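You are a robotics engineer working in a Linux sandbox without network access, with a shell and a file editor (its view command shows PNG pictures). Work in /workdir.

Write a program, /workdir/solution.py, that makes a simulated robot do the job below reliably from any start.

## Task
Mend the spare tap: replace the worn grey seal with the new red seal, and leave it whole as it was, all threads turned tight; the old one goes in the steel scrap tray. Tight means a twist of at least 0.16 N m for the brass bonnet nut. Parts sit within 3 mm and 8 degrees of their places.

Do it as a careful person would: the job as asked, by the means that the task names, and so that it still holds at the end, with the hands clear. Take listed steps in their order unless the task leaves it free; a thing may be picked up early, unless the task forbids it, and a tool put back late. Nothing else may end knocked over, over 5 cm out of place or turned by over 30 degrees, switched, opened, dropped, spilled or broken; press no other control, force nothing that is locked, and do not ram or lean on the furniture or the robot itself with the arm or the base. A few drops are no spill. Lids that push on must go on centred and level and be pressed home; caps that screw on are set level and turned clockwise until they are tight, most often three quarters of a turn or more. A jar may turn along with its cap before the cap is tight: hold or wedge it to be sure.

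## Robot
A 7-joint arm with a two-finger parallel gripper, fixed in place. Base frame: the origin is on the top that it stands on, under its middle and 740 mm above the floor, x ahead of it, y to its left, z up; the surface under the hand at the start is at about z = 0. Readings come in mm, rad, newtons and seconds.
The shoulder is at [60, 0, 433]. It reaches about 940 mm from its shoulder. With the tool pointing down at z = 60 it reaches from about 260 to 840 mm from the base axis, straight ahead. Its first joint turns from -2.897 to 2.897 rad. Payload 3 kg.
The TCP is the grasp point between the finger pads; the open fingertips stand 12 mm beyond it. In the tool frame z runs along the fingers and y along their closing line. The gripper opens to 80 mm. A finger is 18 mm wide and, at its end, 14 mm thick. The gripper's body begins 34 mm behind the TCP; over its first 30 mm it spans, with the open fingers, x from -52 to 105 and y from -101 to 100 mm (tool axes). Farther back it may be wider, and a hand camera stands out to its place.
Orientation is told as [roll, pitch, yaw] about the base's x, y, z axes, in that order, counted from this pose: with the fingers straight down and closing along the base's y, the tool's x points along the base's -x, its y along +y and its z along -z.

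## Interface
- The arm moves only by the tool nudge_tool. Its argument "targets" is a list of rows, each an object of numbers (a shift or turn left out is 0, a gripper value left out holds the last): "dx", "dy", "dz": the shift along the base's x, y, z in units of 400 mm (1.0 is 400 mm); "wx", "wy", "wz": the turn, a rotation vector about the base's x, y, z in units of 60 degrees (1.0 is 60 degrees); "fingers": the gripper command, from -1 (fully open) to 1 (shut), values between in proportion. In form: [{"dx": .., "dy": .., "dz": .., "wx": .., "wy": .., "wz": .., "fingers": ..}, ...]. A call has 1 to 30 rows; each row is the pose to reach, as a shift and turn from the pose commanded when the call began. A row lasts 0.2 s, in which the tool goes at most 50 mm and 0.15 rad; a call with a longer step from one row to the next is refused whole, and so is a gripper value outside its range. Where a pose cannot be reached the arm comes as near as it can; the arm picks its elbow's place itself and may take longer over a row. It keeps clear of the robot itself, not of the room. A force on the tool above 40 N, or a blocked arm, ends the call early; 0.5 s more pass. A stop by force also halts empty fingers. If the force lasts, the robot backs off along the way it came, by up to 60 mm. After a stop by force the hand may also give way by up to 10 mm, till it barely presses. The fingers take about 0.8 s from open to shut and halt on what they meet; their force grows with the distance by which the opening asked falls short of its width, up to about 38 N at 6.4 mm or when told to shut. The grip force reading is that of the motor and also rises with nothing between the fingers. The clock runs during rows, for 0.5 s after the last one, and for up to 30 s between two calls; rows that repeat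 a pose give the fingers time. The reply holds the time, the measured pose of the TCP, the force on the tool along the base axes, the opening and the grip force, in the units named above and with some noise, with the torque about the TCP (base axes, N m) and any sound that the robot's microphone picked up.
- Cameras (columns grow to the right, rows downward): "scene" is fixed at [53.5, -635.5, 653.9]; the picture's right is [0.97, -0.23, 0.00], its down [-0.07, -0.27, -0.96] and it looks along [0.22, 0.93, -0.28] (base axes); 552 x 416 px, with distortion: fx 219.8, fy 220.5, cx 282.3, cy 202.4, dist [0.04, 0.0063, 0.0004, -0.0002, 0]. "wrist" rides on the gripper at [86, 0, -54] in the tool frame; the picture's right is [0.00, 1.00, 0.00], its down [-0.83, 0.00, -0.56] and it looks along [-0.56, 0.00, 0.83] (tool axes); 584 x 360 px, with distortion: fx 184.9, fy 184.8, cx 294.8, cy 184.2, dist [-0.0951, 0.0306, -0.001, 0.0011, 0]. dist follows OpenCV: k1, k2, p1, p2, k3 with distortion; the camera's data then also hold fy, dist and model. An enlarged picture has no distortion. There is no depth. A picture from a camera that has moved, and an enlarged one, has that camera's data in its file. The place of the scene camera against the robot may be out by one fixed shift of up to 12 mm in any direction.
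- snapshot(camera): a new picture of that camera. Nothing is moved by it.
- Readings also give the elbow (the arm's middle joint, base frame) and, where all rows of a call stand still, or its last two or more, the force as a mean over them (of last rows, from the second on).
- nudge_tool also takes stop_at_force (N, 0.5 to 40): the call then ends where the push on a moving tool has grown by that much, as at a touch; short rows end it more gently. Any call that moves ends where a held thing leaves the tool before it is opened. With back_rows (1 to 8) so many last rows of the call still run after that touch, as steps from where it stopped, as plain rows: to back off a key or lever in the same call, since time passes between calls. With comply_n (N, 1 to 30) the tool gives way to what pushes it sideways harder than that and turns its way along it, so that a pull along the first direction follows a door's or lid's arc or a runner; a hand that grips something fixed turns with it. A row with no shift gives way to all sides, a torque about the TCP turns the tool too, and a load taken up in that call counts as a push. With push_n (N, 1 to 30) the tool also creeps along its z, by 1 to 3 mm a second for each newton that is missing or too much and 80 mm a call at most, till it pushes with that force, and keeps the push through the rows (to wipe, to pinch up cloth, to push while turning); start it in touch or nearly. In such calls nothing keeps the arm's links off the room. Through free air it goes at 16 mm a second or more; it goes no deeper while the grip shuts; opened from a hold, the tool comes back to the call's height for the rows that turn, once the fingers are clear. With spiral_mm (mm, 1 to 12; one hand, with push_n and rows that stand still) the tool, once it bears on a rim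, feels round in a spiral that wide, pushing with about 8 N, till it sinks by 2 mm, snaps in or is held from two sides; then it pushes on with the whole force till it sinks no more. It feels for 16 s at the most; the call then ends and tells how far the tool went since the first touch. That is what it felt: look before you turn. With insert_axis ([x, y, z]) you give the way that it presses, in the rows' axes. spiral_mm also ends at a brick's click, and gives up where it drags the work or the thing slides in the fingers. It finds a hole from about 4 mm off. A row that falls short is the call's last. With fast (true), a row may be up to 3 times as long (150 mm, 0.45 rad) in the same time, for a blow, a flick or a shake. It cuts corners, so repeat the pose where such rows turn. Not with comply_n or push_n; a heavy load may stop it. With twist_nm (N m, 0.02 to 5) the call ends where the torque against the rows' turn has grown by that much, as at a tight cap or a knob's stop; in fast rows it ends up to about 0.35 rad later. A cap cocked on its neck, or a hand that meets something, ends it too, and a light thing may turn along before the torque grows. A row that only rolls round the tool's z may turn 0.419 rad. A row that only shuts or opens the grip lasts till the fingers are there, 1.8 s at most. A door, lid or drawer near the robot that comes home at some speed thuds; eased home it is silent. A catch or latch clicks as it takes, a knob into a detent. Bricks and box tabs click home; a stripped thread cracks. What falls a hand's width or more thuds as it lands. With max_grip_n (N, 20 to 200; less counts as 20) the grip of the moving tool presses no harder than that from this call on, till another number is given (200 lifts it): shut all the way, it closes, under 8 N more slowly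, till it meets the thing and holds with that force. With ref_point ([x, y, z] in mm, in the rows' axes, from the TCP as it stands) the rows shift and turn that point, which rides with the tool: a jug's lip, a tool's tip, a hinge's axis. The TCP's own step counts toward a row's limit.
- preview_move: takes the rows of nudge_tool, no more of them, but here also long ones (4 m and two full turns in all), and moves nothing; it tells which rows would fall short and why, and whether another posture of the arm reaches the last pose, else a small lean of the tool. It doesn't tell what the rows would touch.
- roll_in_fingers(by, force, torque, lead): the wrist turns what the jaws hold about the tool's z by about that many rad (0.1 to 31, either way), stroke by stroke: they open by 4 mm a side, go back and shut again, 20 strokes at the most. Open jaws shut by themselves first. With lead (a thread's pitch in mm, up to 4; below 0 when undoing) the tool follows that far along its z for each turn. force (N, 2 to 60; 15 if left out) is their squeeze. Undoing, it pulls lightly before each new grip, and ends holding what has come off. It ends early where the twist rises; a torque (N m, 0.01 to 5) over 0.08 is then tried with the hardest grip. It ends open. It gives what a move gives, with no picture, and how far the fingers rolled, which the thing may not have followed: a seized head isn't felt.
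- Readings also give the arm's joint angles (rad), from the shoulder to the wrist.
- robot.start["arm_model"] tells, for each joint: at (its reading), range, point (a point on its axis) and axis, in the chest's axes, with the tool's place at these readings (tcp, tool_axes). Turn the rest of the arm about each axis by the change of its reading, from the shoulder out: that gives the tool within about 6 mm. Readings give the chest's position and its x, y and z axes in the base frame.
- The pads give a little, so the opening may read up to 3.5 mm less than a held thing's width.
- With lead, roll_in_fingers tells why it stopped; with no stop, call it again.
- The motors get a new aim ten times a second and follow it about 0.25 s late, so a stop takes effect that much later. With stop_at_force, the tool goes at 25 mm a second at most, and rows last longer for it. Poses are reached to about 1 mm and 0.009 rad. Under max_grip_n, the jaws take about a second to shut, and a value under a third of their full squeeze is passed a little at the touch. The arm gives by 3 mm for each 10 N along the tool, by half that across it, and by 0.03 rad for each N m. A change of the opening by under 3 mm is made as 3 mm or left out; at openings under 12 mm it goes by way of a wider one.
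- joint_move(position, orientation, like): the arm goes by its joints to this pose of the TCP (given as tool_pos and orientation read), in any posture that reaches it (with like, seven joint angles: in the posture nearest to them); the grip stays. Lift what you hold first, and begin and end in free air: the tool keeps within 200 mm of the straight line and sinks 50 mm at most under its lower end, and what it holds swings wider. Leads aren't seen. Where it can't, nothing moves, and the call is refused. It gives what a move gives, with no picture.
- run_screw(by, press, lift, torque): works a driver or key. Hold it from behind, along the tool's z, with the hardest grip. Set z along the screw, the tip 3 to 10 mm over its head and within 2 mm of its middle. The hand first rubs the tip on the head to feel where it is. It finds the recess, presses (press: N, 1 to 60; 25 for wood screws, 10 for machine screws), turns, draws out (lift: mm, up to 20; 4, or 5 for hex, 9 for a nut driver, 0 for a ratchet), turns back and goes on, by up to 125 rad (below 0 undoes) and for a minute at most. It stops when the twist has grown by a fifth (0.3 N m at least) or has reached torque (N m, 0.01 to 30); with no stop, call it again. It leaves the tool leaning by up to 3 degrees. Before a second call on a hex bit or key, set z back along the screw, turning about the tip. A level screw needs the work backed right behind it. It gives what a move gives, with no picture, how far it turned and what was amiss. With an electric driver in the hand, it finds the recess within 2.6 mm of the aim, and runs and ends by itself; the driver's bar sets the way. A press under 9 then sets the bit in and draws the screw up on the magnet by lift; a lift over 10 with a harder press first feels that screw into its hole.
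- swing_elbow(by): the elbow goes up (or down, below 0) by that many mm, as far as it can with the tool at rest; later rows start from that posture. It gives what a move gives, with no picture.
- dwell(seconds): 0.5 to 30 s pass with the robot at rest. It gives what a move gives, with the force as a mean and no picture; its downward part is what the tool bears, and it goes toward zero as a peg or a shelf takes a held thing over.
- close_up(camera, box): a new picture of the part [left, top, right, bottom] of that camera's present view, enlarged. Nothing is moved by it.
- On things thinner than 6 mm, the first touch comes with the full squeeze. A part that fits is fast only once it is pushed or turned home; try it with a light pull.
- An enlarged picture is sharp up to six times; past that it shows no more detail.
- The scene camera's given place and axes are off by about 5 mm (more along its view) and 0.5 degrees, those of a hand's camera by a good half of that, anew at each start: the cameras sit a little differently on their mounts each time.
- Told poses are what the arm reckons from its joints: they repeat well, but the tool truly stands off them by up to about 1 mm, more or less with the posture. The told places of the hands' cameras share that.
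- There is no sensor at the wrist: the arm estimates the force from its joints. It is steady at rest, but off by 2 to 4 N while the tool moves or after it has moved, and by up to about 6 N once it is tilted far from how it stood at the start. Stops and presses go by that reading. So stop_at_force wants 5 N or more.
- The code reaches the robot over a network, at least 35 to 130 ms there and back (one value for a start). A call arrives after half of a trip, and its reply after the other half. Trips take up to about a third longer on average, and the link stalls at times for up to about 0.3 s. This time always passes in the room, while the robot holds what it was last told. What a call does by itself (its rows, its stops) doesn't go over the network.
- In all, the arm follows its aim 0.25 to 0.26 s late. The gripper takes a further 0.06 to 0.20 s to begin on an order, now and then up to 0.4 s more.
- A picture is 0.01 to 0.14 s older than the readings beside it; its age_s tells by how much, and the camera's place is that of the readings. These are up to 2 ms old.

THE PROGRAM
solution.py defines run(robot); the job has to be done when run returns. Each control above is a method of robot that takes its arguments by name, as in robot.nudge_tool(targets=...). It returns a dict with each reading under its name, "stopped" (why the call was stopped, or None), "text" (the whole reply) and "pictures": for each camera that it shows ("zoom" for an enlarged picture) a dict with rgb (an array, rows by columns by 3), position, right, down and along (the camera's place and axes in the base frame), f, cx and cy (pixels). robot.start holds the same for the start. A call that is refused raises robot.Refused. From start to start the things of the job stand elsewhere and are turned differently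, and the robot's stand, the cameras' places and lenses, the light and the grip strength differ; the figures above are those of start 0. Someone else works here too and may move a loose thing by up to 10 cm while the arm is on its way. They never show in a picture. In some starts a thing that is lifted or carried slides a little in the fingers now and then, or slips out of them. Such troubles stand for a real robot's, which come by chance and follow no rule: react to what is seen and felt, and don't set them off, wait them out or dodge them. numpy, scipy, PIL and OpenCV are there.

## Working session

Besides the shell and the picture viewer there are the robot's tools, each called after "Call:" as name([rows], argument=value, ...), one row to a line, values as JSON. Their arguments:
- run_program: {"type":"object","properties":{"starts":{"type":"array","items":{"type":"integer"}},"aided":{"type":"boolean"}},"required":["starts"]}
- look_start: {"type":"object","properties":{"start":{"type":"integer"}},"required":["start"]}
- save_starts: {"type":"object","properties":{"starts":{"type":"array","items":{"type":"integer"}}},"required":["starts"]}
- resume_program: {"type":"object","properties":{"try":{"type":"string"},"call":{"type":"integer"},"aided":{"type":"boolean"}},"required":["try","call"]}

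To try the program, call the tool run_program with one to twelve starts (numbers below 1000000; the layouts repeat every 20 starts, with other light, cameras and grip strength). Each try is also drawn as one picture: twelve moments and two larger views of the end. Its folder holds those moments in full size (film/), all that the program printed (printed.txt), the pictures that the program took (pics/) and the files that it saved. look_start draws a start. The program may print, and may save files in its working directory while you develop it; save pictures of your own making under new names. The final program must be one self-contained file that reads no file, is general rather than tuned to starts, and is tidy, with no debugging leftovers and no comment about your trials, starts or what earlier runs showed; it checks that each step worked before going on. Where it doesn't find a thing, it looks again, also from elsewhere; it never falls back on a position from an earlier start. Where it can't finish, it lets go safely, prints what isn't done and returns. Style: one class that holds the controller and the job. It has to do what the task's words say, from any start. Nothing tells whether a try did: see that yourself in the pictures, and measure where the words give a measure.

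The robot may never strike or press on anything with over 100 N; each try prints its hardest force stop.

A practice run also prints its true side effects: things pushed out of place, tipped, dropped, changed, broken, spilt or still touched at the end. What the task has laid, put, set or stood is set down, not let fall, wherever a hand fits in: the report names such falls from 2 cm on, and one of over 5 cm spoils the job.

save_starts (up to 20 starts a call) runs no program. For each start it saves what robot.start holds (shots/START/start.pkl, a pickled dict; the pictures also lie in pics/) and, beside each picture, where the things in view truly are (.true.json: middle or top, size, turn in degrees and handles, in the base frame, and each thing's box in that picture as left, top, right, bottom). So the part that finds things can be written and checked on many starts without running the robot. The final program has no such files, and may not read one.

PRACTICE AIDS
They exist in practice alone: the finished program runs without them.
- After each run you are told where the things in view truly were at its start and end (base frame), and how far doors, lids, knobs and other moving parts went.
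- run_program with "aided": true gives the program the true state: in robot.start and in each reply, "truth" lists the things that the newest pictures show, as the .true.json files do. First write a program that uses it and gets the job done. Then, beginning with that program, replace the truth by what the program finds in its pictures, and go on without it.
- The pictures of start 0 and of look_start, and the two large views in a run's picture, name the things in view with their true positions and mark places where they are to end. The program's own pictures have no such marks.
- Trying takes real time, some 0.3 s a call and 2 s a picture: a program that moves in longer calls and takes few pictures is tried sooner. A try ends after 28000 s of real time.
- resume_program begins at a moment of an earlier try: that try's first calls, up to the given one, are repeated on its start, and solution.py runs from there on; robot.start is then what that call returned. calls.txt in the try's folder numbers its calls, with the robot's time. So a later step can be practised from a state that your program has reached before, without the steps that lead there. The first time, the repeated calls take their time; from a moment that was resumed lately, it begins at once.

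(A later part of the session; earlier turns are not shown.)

```bash
cd /workdir && cut -c1-260 runs/019_start101/trace.txt | sed -n '/take_off nut/,$p' | grep -v turn_back | tail -32; echo; cut -c1-260 runs/019_start106/trace.txt | sed -n '/take_off nut/,$p' | grep -v turn_back | tail -32
```

```text
212 take_off/pick/unscrew/roll [505.2, 272.9, 141.4] F [0.0, 1.0, -0.4] w 67.8 0.0 q [0.64, -0.77, -2.69] fingers rolled: -6.283 strokes: 3
232 take_off/pick/unscrew/roll [504.6, 272.1, 146.6] F [0.6, 1.2, -3.1] w 44.9 28.6 q [0.8, -0.94, -3.46] fingers rolled: -4.014 strokes: 2 stopped: it has come off its thread and is still held
233 take_off/pick/unscrew/close_on/fingers [504.6, 272.1, 146.3] F [0.8, 1.4, -2.7] w 44.7 36.9 q [0.8, -0.94, -3.46]
234 take_off/pick/unscrew/rise/go/slide [504.4, 271.9, 152.5] F [-0.2, 0.8, -2.3] w 44.7 37.6 q [0.82, -0.93, -3.47]
240 take_off/pick/slide [505.4, 272.3, 172.7] F [0.7, 0.2, -3.5] w 44.7 36.9 q [0.74, -0.73, -2.73]
241 take_off/pick/go/slide [505.4, 271.7, 234.2] F [-0.9, 1.2, -3.3] w 44.9 36.7 q [0.92, -0.55, -2.85]
   fit nut match 0.78 at [506.3, 273.6, 180.0] rel [-1.9, -1.2, -54.2] rot [0.0, -0.0] | err [-1.3, -1.1, 2.1] yaw 149.8 truetilt 0
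244 take_off/park/travel/jump [495.8, 364.6, 233.6] F [0.0, 0.6, -3.0] w 44.9 37.6 q [0.0, 0.0, -2.78]
245 take_off/park/travel/jump [469.2, 458.8, 233.3] F [0.8, 0.4, -1.8] w 44.9 37.2 q [0.01, -0.0, -2.34]
247 take_off/park/travel/go/slide [469.7, 458.5, 70.2] F [0.2, 0.6, -1.7] w 44.9 37.2 q [0.01, -0.01, -2.33]
   fit nut match 0.95 at [471.6, 459.4, 15.3] rel [-1.8, -0.7, -54.9] rot [0.0, 1.4] | err [-0.6, -1.4, 1.5] yaw 149.2 truetilt 1
249 take_off/park/lower/slide [468.7, 458.7, 58.3] F [-0.2, 1.0, -1.3] w 44.9 37.1 q [0.01, -0.02, -2.33]
251 take_off/park/lower/slide [468.9, 458.9, 56.2] F [1.0, 2.1, -0.4] w 44.9 37.2 q [0.01, -0.02, -2.32] stopped in row 9: the force on the tool changed by as much as was asked; the commanded pose now lies on the row's line, as far along as the tool got
252 take_off/park/release/fingers [469.0, 459.0, 56.3] F [1.0, 2.2, 0.7] w 65.8 0.1 q [0.01, -0.02, -2.32]
253 take_off/park/release/go/slide [468.7, 458.4, 98.9] F [0.7, 0.7, -1.8] w 65.8 0.1 q [0.02, -0.03, -2.32]
   fit nut match 1.00 at [470.6, 459.8, 1.8] rel [-1.9, -1.3, -97.1] rot [-0.1, 0.0] | err [-0.6, -0.8, 2.0] yaw 149.1 truetilt 0
===== take_off cartridge
255 take_off/pick/reach_for/travel/go/slide [468.7, 459.0, 203.0] F [0.8, 1.3, -1.1] w 65.8 0.1 q [0.02, -0.02, -2.33]
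256 take_off/pick/reach_for/travel/jump [496.7, 364.3, 202.6] F [0.4, 1.5, 0.8] w 65.8 0.1 q [0.0, -0.0, -2.78]
257 take_off/pick/reach_for/travel/jump [504.8, 271.8, 202.7] F [0.3, 0.4, -0.4] w 65.8 0.0 q [0.05, -0.03, -3.2]
258 take_off/pick/reach_for/travel/go/slide [504.7, 272.1, 202.7] F [0.1, 0.4, -1.0] w 48.8 0.1 q [0.05, -0.03, -3.2]
   fit cartridge match 0.16 at [507.0, 274.3, 97.1] rel [-2.7, -0.6, -105.6] rot [28.3, -0.2] | err [9.6, 24.8, -6.1] yaw -1.4 truetilt 49
not where it was; looking for it
EVENT 258  cartridge 'not where it was') hand [505.0, 272.0, 203.0] w 48.8 <- take_off/pick/reach_for/measure
259 recover/fingers [504.7, 272.1, 202.7] F [0.2, 0.3, -1.0] w 48.8 0.1 q [0.05, -0.03, -3.2]
260 recover/rise/go/slide [504.7, 272.2, 242.7] F [1.1, -0.1, -1.1] w 48.8 0.0 q [0.06, -0.03, -3.21]
261 recover/travel/go/slide [504.5, 271.8, 259.8] F [0.0, 0.8, -1.5] w 48.8 0.0 q [0.06, -0.02, -3.21]
262 recover/travel/jump [504.6, 271.9, 259.7] F [0.0, 0.9, -1.5] w 48.8 0.0 q [0.06, -0.02, -3.21]
EVENT found cartridge [501.0, 302.0, 136.0] yaw 156.0 tilt 49 was [505.0, 272.0, 101.0] -205
263 recover/travel/jump [500.5, 302.0, 259.5] F [0.1, 0.2, 0.3] w 48.8 0.1 q [0.01, -0.01, -3.17]
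264 recover/travel/go/slide [500.9, 302.4, 200.4] F [0.3, 0.8, 0.7] w 48.8 0.1 q [0.02, -0.02, -3.16]
Stopped: tilted. Not done: take off the cartridge, scrap the old seal, put on the new seal, put on the cartridge, put on the nut, put on the shroud, put on the handle

208 take_off/pick/unscrew/roll [265.2, 450.0, 145.0] F [-1.6, -0.5, -1.6] w 44.6 32.4 q [0.82, -0.96, -2.76] fingers rolled: -6.283 strokes: 3 stopped: it has come off its thread and is still held
209 take_off/pick/unscrew/close_on/fingers [265.1, 450.0, 145.0] F [-1.6, -0.7, -1.6] w 44.6 31.7 q [0.82, -0.96, -2.76]
210 take_off/pick/unscrew/rise/go/slide [265.1, 449.9, 151.8] F [-0.5, -0.2, -1.0] w 44.6 32.2 q [0.84, -0.94, -2.77]
214 take_off/pick/slide [265.4, 450.0, 172.5] F [-1.6, -0.3, -1.6] w 44.6 31.8 q [0.9, -0.88, -2.81]
216 take_off/pick/go/slide [265.8, 450.6, 234.9] F [-1.2, 0.8, -1.8] w 44.8 32.1 q [1.13, -0.69, -2.94]
   fit nut match 0.87 at [265.6, 452.1, 180.0] rel [-1.6, -0.5, -54.9] rot [-0.0, 2.4] | err [-2.1, 0.3, 0.1] yaw -29.6 truetilt 0
219 take_off/park/travel/jump [193.8, 509.5, 233.9] F [0.9, -0.5, -2.4] w 44.8 32.0 q [0.0, -0.0, -2.95]
221 take_off/park/travel/jump [107.2, 556.4, 234.1] F [-0.3, 0.1, -2.5] w 44.8 32.3 q [0.03, -0.02, -2.47]
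222 take_off/park/travel/go/slide [107.8, 556.6, 70.2] F [-1.3, 0.2, -1.5] w 44.8 31.5 q [0.04, -0.09, -2.41]
   fit nut match 0.92 at [107.0, 554.6, 15.7] rel [2.1, 1.0, -54.5] rot [-0.0, -1.6] | err [-0.5, -0.4, 0.9] yaw -31.0 truetilt 3
EVENT slide 222 take_off/park nut [2.6, 1.0, 0.7] tilt 3 dyaw 31.0
224 take_off/park/lower/slide [108.6, 558.6, 57.5] F [-0.2, 1.0, -0.5] w 44.8 32.0 q [0.04, -0.1, -2.41]
227 take_off/park/lower/slide [108.2, 558.8, 55.9] F [-0.6, 0.3, -1.5] w 44.8 31.7 q [0.03, -0.06, -2.43] stopped in row 9: the force on the tool changed by as much as was asked; the commanded pose now lies on the row's line, as far along as the tool got
228 take_off/park/release/fingers [108.2, 558.9, 56.0] F [-0.5, 0.5, 0.8] w 65.8 0.1 q [0.03, -0.06, -2.43]
229 take_off/park/release/go/slide [108.4, 555.3, 98.4] F [1.0, 0.2, -0.3] w 65.8 0.1 q [0.04, -0.07, -2.42]
   fit nut match 1.00 at [108.4, 557.1, 0.8] rel [-1.3, -1.7, -97.6] rot [0.2, 0.0] | err [-1.7, 0.2, 0.9] yaw -31.0 truetilt 0
===== take_off cartridge
231 take_off/pick/reach_for/travel/go/slide [107.8, 555.8, 202.6] F [0.6, 0.1, 0.2] w 65.8 0.0 q [0.06, -0.05, -2.44]
232 take_off/pick/reach_for/travel/jump [194.1, 509.1, 203.1] F [-0.1, 0.8, 0.6] w 65.8 0.0 q [-0.02, 0.02, -2.96]
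234 take_off/pick/reach_for/travel/jump [265.6, 449.7, 202.2] F [0.0, 0.0, 0.3] w 65.8 0.1 q [0.01, -0.0, -3.42]
235 take_off/pick/reach_for/travel/go/slide [265.6, 449.7, 202.2] F [0.0, 0.0, 0.0] w 48.8 0.1 q [0.01, -0.0, -3.42]
   fit cartridge match 0.04 at [265.0, 448.5, 99.1] rel [1.6, -0.4, -103.1] rot [42.1, -0.1] | err [-43.7, 55.1, 118.8] yaw 57.5 truetilt 90
not where it was; looking for it
EVENT 235  cartridge 'not where it was') hand [266.0, 450.0, 202.0] w 48.8 <- take_off/pick/reach_for/measure
236 recover/fingers [265.6, 449.7, 202.2] F [0.0, 0.1, 0.4] w 48.8 0.0 q [0.01, -0.0, -3.42]
237 recover/rise/go/slide [265.4, 449.6, 242.7] F [0.1, 0.2, 0.9] w 48.8 0.1 q [0.02, -0.0, -3.42]
238 recover/travel/go/slide [265.2, 449.2, 260.1] F [-1.1, 0.4, 1.1] w 48.8 0.1 q [0.03, -0.0, -3.42]
239 recover/travel/jump [265.3, 449.3, 260.0] F [-1.1, 0.3, 1.1] w 48.8 0.0 q [0.03, -0.0, -3.42]
EVENT found cartridge [205.0, 416.0, 13.0] yaw 156.0 tilt 90 was [266.0, 450.0, 101.0] -160
240 recover/travel/jump [204.5, 416.0, 260.3] F [0.9, 0.1, 0.9] w 48.8 0.1 q [0.09, 0.0, -3.33]
241 recover/travel/go/slide [205.0, 415.5, 199.9] F [0.0, 1.3, 0.9] w 48.8 0.1 q [0.09, -0.04, -3.3]
Stopped: tilted. Not done: take off the cartridge, scrap the old seal, put on the new seal, put on the cartridge, put on the nut, put on the shroud, put on the handle
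```

```bash
cd /workdir && cut -c1-300 runs/019_start102/trace.txt | sed -n '/put_on new seal/,$p' | tail -22; echo; cut -c1-230 runs/019_start105/trace.txt | sed -n '/put_on new seal/,/put_on cartridge/p' | grep -v jump | tail -48
```

```text
299 put_on/pick/reach_for/lower/slide [95.7, -298.8, 15.4] F [-1.4, 0.5, 0.8] w 35.9 0.2 q [0.05, 0.09, -1.8]
301 put_on/pick/reach_for/lower/slide [95.8, -298.8, 12.5] F [-1.5, -0.6, 2.0] w 35.9 0.0 q [0.05, 0.09, -1.8] stopped in row 7: the force on the tool changed by as much as was asked; the commanded pose now lies on the row's line, as far along as the tool got
302 put_on/pick/reach_for/slide [96.3, -299.4, 13.6] F [0.1, -1.2, 0.0] w 35.9 0.1 q [0.04, 0.09, -1.79]
303 put_on/pick/close_on/fingers [96.3, -299.4, 13.5] F [0.1, -1.2, -0.1] w 28.9 0.0 q [0.04, 0.09, -1.79]
304 put_on/pick/close_on/fingers [96.3, -299.4, 13.5] F [0.1, -1.1, -0.1] w 25.9 5.5 q [0.04, 0.09, -1.79]
305 put_on/pick/rise/go/slide [95.7, -298.7, 27.9] F [-0.9, 0.6, -0.4] w 25.9 5.5 q [0.04, 0.09, -1.79]
   fit new seal match 1.00 at [100.1, -297.5, 11.0] rel [4.6, 0.1, -16.8] rot [104.9, 0.7] | err [5.3, 0.1, -3.4] yaw 0.0 truetilt 0
306 put_on/travel/go/slide [95.8, -298.4, 136.2] F [0.0, 1.7, 0.7] w 25.9 5.3 q [0.0, 0.08, -1.77]
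308 put_on/travel/jump [192.7, -302.3, 135.6] F [-0.6, -0.4, 0.5] w 25.9 5.6 q [0.01, 0.02, -1.09]
310 put_on/travel/jump [294.7, -272.5, 136.0] F [0.5, 0.5, 0.9] w 25.9 5.4 q [-0.01, 0.01, -0.43]
   fit new seal match 1.00 at [299.7, -274.6, 118.7] rel [5.5, 0.1, -17.3] rot [104.8, 1.1] | err [5.8, 0.9, -3.8] yaw 0.2 truetilt 1
310 put_on/go/slide [294.7, -272.8, 136.2] F [0.0, 0.8, 0.5] w 25.9 5.5 q [-0.01, 0.01, -0.44]
312 put_on/lower/slide [294.4, -272.9, 123.1] F [0.9, 0.7, 2.5] w 25.9 5.0 q [-0.01, 0.01, -0.44]
314 put_on/lower/slide [294.6, -272.7, 121.8] F [1.0, 0.2, 1.8] w 25.9 5.3 q [-0.0, 0.01, -0.44] stopped in row 7: the force on the tool changed by as much as was asked; the commanded pose now lies on the row's line, as far along as the tool got
315 put_on/press_seal_home/release/fingers [294.6, -272.7, 121.7] F [1.8, 0.6, 1.0] w 36.9 0.1 q [-0.0, 0.01, -0.43]
316 put_on/press_seal_home/release/go/slide [294.1, -272.2, 153.9] F [-1.0, 1.2, 0.5] w 36.9 0.0 q [-0.02, 0.01, -0.43]
317 put_on/press_seal_home/fingers [294.1, -272.1, 153.7] F [-1.0, 1.2, 0.4] w 15.9 0.0 q [-0.02, 0.01, -0.43]
320 put_on/press_seal_home/lower/slide [293.5, -272.5, 133.0] F [-2.2, 0.6, 0.9] w 15.9 0.0 q [-0.01, 0.01, -0.43]
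322 put_on/press_seal_home/lower/slide [294.0, -272.6, 128.5] F [-1.1, 1.0, 3.9] w 15.9 0.1 q [-0.01, 0.01, -0.43]
325 put_on/press_seal_home/press [294.0, -272.9, 113.2] F [-2.4, 1.5, 19.8] w 16.1 0.9 q [0.01, 0.01, -0.44]
326 put_on/press_seal_home/go/slide [293.6, -273.1, 113.4] F [0.9, 0.5, 1.7] w 15.9 0.0 q [0.0, 0.01, -0.44] stops so far: 1, the hardest at 76 N stopped in row 2: the force on the tool passed its limit at 76 N (the readings are from after the stop); the commanded pose is now the measured one
Stopped: the hand was held up on its way. Not done: put on the new seal, put on the cartridge, put on the nut, put on the shroud, put on the handle

314 put_on/lower/slide [399.9, -307.6, 119.8] F [-0.5, -0.1, 4.4] w 26.1 3.6 q [-0.01, 0.02, -0.31]
314 put_on/press_seal_home/release/fingers [399.5, -307.0, 117.6] F [-0.5, -0.5, 0.2] w 37.1 0.0 q [-0.01, 0.02, -0.31]
316 put_on/press_seal_home/release/go/slide [400.0, -307.9, 152.1] F [-0.8, 0.4, -0.1] w 37.1 0.2 q [-0.02, 0.01, -0.31]
316 put_on/press_seal_home/fingers [400.1, -308.0, 152.5] F [-1.1, 0.0, 0.0] w 16.0 0.1 q [-0.02, 0.01, -0.31]
319 put_on/press_seal_home/lower/slide [399.6, -307.5, 131.9] F [-1.5, 0.2, 0.7] w 16.0 0.1 q [-0.02, 0.02, -0.32]
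321 put_on/press_seal_home/lower/slide [399.2, -307.4, 129.9] F [-1.7, 0.7, 3.2] w 16.1 0.1 q [-0.02, 0.02, -0.32] stopped in row 8: the force on the tool changed by as much as was asked; the commanded pose now lies on the row's l
324 put_on/press_seal_home/press [399.5, -307.3, 128.8] F [-5.5, 4.3, 17.6] w 16.1 0.0 q [-0.02, 0.02, -0.32]
327 put_on/press_seal_home/press [399.6, -307.4, 128.7] F [-7.9, 6.4, 26.0] w 16.1 0.1 q [-0.02, 0.02, -0.32]
330 put_on/press_seal_home/press [399.7, -307.4, 128.5] F [-9.5, 7.9, 31.3] w 16.1 0.1 q [-0.02, 0.02, -0.32]
333 put_on/press_seal_home/press [399.8, -307.4, 128.5] F [-9.4, 7.8, 31.3] w 16.1 0.1 q [-0.02, 0.02, -0.32]
334 put_on/press_seal_home/go/slide [399.4, -307.1, 129.1] F [-1.0, 0.1, 1.7] w 16.0 0.0 q [-0.02, 0.02, -0.31]
335 put_on/press_seal_home/go/slide [400.0, -307.3, 140.5] F [-1.4, -0.9, -0.5] w 16.0 0.0 q [-0.02, 0.02, -0.31]
336 put_on/travel/go/slide [400.2, -307.3, 137.4] F [-0.5, 0.0, 0.9] w 16.0 0.1 q [-0.02, 0.02, -0.32]
   fit new seal match 0.44 at [411.1, -314.8, 90.4] rel [12.9, -2.1, -47.0] rot [-0.2, 0.1] | err [12.9, -1.5, -17.1] yaw 97.1 truetilt 2
not where it was; looking for it
EVENT 336  new seal 'not where it was') hand [400.0, -307.0, 137.0] w 16.0 <- put_on/measure
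337 recover/fingers [400.2, -307.3, 137.4] F [-0.6, 0.0, 1.0] w 37.1 0.0 q [-0.02, 0.02, -0.32]
338 recover/rise/go/slide [399.3, -307.2, 177.2] F [-1.2, 1.5, -0.3] w 37.1 0.0 q [-0.03, 0.02, -0.31]
340 recover/travel/go/slide [399.7, -306.8, 260.0] F [-1.6, 0.2, -0.2] w 37.1 0.1 q [-0.04, 0.0, -0.3]
EVENT found new seal [400.0, -308.0, 112.0] yaw 148.0 tilt 2 was [400.0, -307.0, 92.0] -115
342 put_on/pick/reach_for/travel/go/slide [399.8, -307.0, 152.6] F [-1.3, 0.3, 0.8] w 37.1 0.1 q [-0.0, -0.0, -0.3]
   fit new seal match 1.00 at [399.7, -307.2, 107.6] rel [-0.1, -0.1, -45.0] rot [-97.3, 0.2] | err [-0.6, 0.5, 0.1] yaw 0.0 truetilt 2
343 put_on/pick/reach_for/go/slide [399.5, -306.8, 152.5] F [-1.2, 0.4, 1.0] w 37.1 0.0 q [-0.0, -0.0, -0.3]
348 put_on/pick/reach_for/lower/slide [399.9, -307.3, 107.6] F [-0.8, 0.3, 1.1] w 37.1 0.0 q [-0.0, 0.0, -0.3]
350 put_on/pick/reach_for/lower/slide [400.1, -307.4, 102.6] F [-1.9, 1.0, 6.0] w 37.2 0.7 q [-0.0, 0.0, -0.3]
351 put_on/pick/reach_for/slide [400.1, -307.4, 102.6] F [-0.8, 0.5, 3.3] w 37.2 0.8 q [-0.0, 0.0, -0.3]
353 put_on/pick/close_on/fingers [400.1, -307.2, 104.1] F [-0.6, 0.6, 0.3] w 27.2 9.0 q [0.0, 0.0, -0.3] stopped in row 1: the held thing left the tool; the commanded pose is now the measured one
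354 put_on/pick/close_on/fingers [400.1, -307.2, 104.1] F [-0.9, 0.7, 0.3] w 27.2 10.3 q [0.0, 0.0, -0.3]
357 put_on/pick/slide [400.3, -307.4, 124.3] F [-0.9, 0.0, 0.7] w 27.2 10.2 q [0.0, 0.0, -0.3]
358 put_on/pick/go/slide [400.3, -307.4, 124.2] F [-1.0, 0.0, 0.7] w 27.2 10.4 q [0.0, 0.0, -0.3]
   fit new seal match 1.00 at [399.6, -307.0, 127.6] rel [-0.8, 0.1, 3.4] rot [-97.3, -0.3] | err [-0.4, -0.2, 0.1] yaw -3.0 truetilt 2
358 put_on/travel/go/slide [400.0, -307.3, 139.9] F [-1.0, -0.3, 1.1] w 27.2 10.3 q [-0.0, 0.0, -0.3]
360 put_on/travel/go/slide [400.0, -307.2, 119.7] F [-0.9, 0.0, 1.3] w 27.2 10.5 q [-0.0, 0.0, -0.31]
   fit new seal match 1.00 at [399.2, -306.8, 123.1] rel [-0.9, 0.1, 3.4] rot [-97.3, -0.3] | err [-0.8, -0.1, -0.4] yaw -3.0 truetilt 2
361 put_on/go/slide [399.9, -307.1, 120.0] F [-0.8, 0.0, 1.2] w 27.2 10.5 q [-0.0, 0.0, -0.31]
362 put_on/lower/slide [399.8, -307.4, 107.3] F [-0.4, 0.7, 0.4] w 27.2 10.4 q [-0.0, 0.0, -0.31]
365 put_on/lower/slide [400.3, -307.5, 104.1] F [-0.1, 0.3, 1.2] w 27.2 10.7 q [0.0, 0.0, -0.31] stopped in row 10: the force on the tool changed by as much as was asked; the commanded pose now lies on the row's line, as far along
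366 put_on/press_seal_home/release/fingers [399.8, -307.5, 104.2] F [-0.1, 0.4, 0.5] w 37.2 0.1 q [0.0, 0.0, -0.31]
368 put_on/press_seal_home/release/go/slide [399.4, -306.9, 152.3] F [-0.9, 0.8, 0.4] w 37.2 0.1 q [-0.0, 0.0, -0.31]
369 put_on/press_seal_home/fingers [399.5, -307.0, 152.2] F [-1.1, 1.7, 0.4] w 16.2 0.1 q [-0.0, 0.0, -0.31]
371 put_on/press_seal_home/lower/slide [399.6, -307.0, 132.0] F [-1.0, -0.2, 1.0] w 16.2 0.1 q [-0.0, 0.01, -0.31]
374 put_on/press_seal_home/lower/slide [399.6, -307.0, 127.8] F [-0.9, -0.1, 2.0] w 16.2 0.1 q [-0.0, 0.01, -0.31] stopped in row 10: the force on the tool changed by as much as was asked; the commanded pose now lies on the row's 
377 put_on/press_seal_home/press [399.9, -307.3, 112.9] F [-5.2, 3.5, 18.1] w 16.2 0.1 q [-0.0, 0.01, -0.3]
378 put_on/press_seal_home/go/slide [399.3, -306.8, 133.2] F [-0.6, 0.3, -0.6] w 16.2 0.0 q [-0.01, 0.01, -0.3]
379 put_on/press_seal_home/go/slide [399.1, -306.7, 139.2] F [0.5, 1.1, 0.8] w 16.2 0.1 q [-0.01, 0.01, -0.3]
380 put_on/travel/go/slide [400.0, -307.4, 136.8] F [-1.1, 0.3, 0.8] w 16.2 0.1 q [-0.01, 0.01, -0.3]
   fit new seal match 0.94 at [399.1, -307.3, 92.6] rel [-0.8, -0.2, -44.2] rot [0.2, 0.0] | err [-1.1, 0.3, 1.1] yaw 94.1 truetilt 0
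===== put_on cartridge
```

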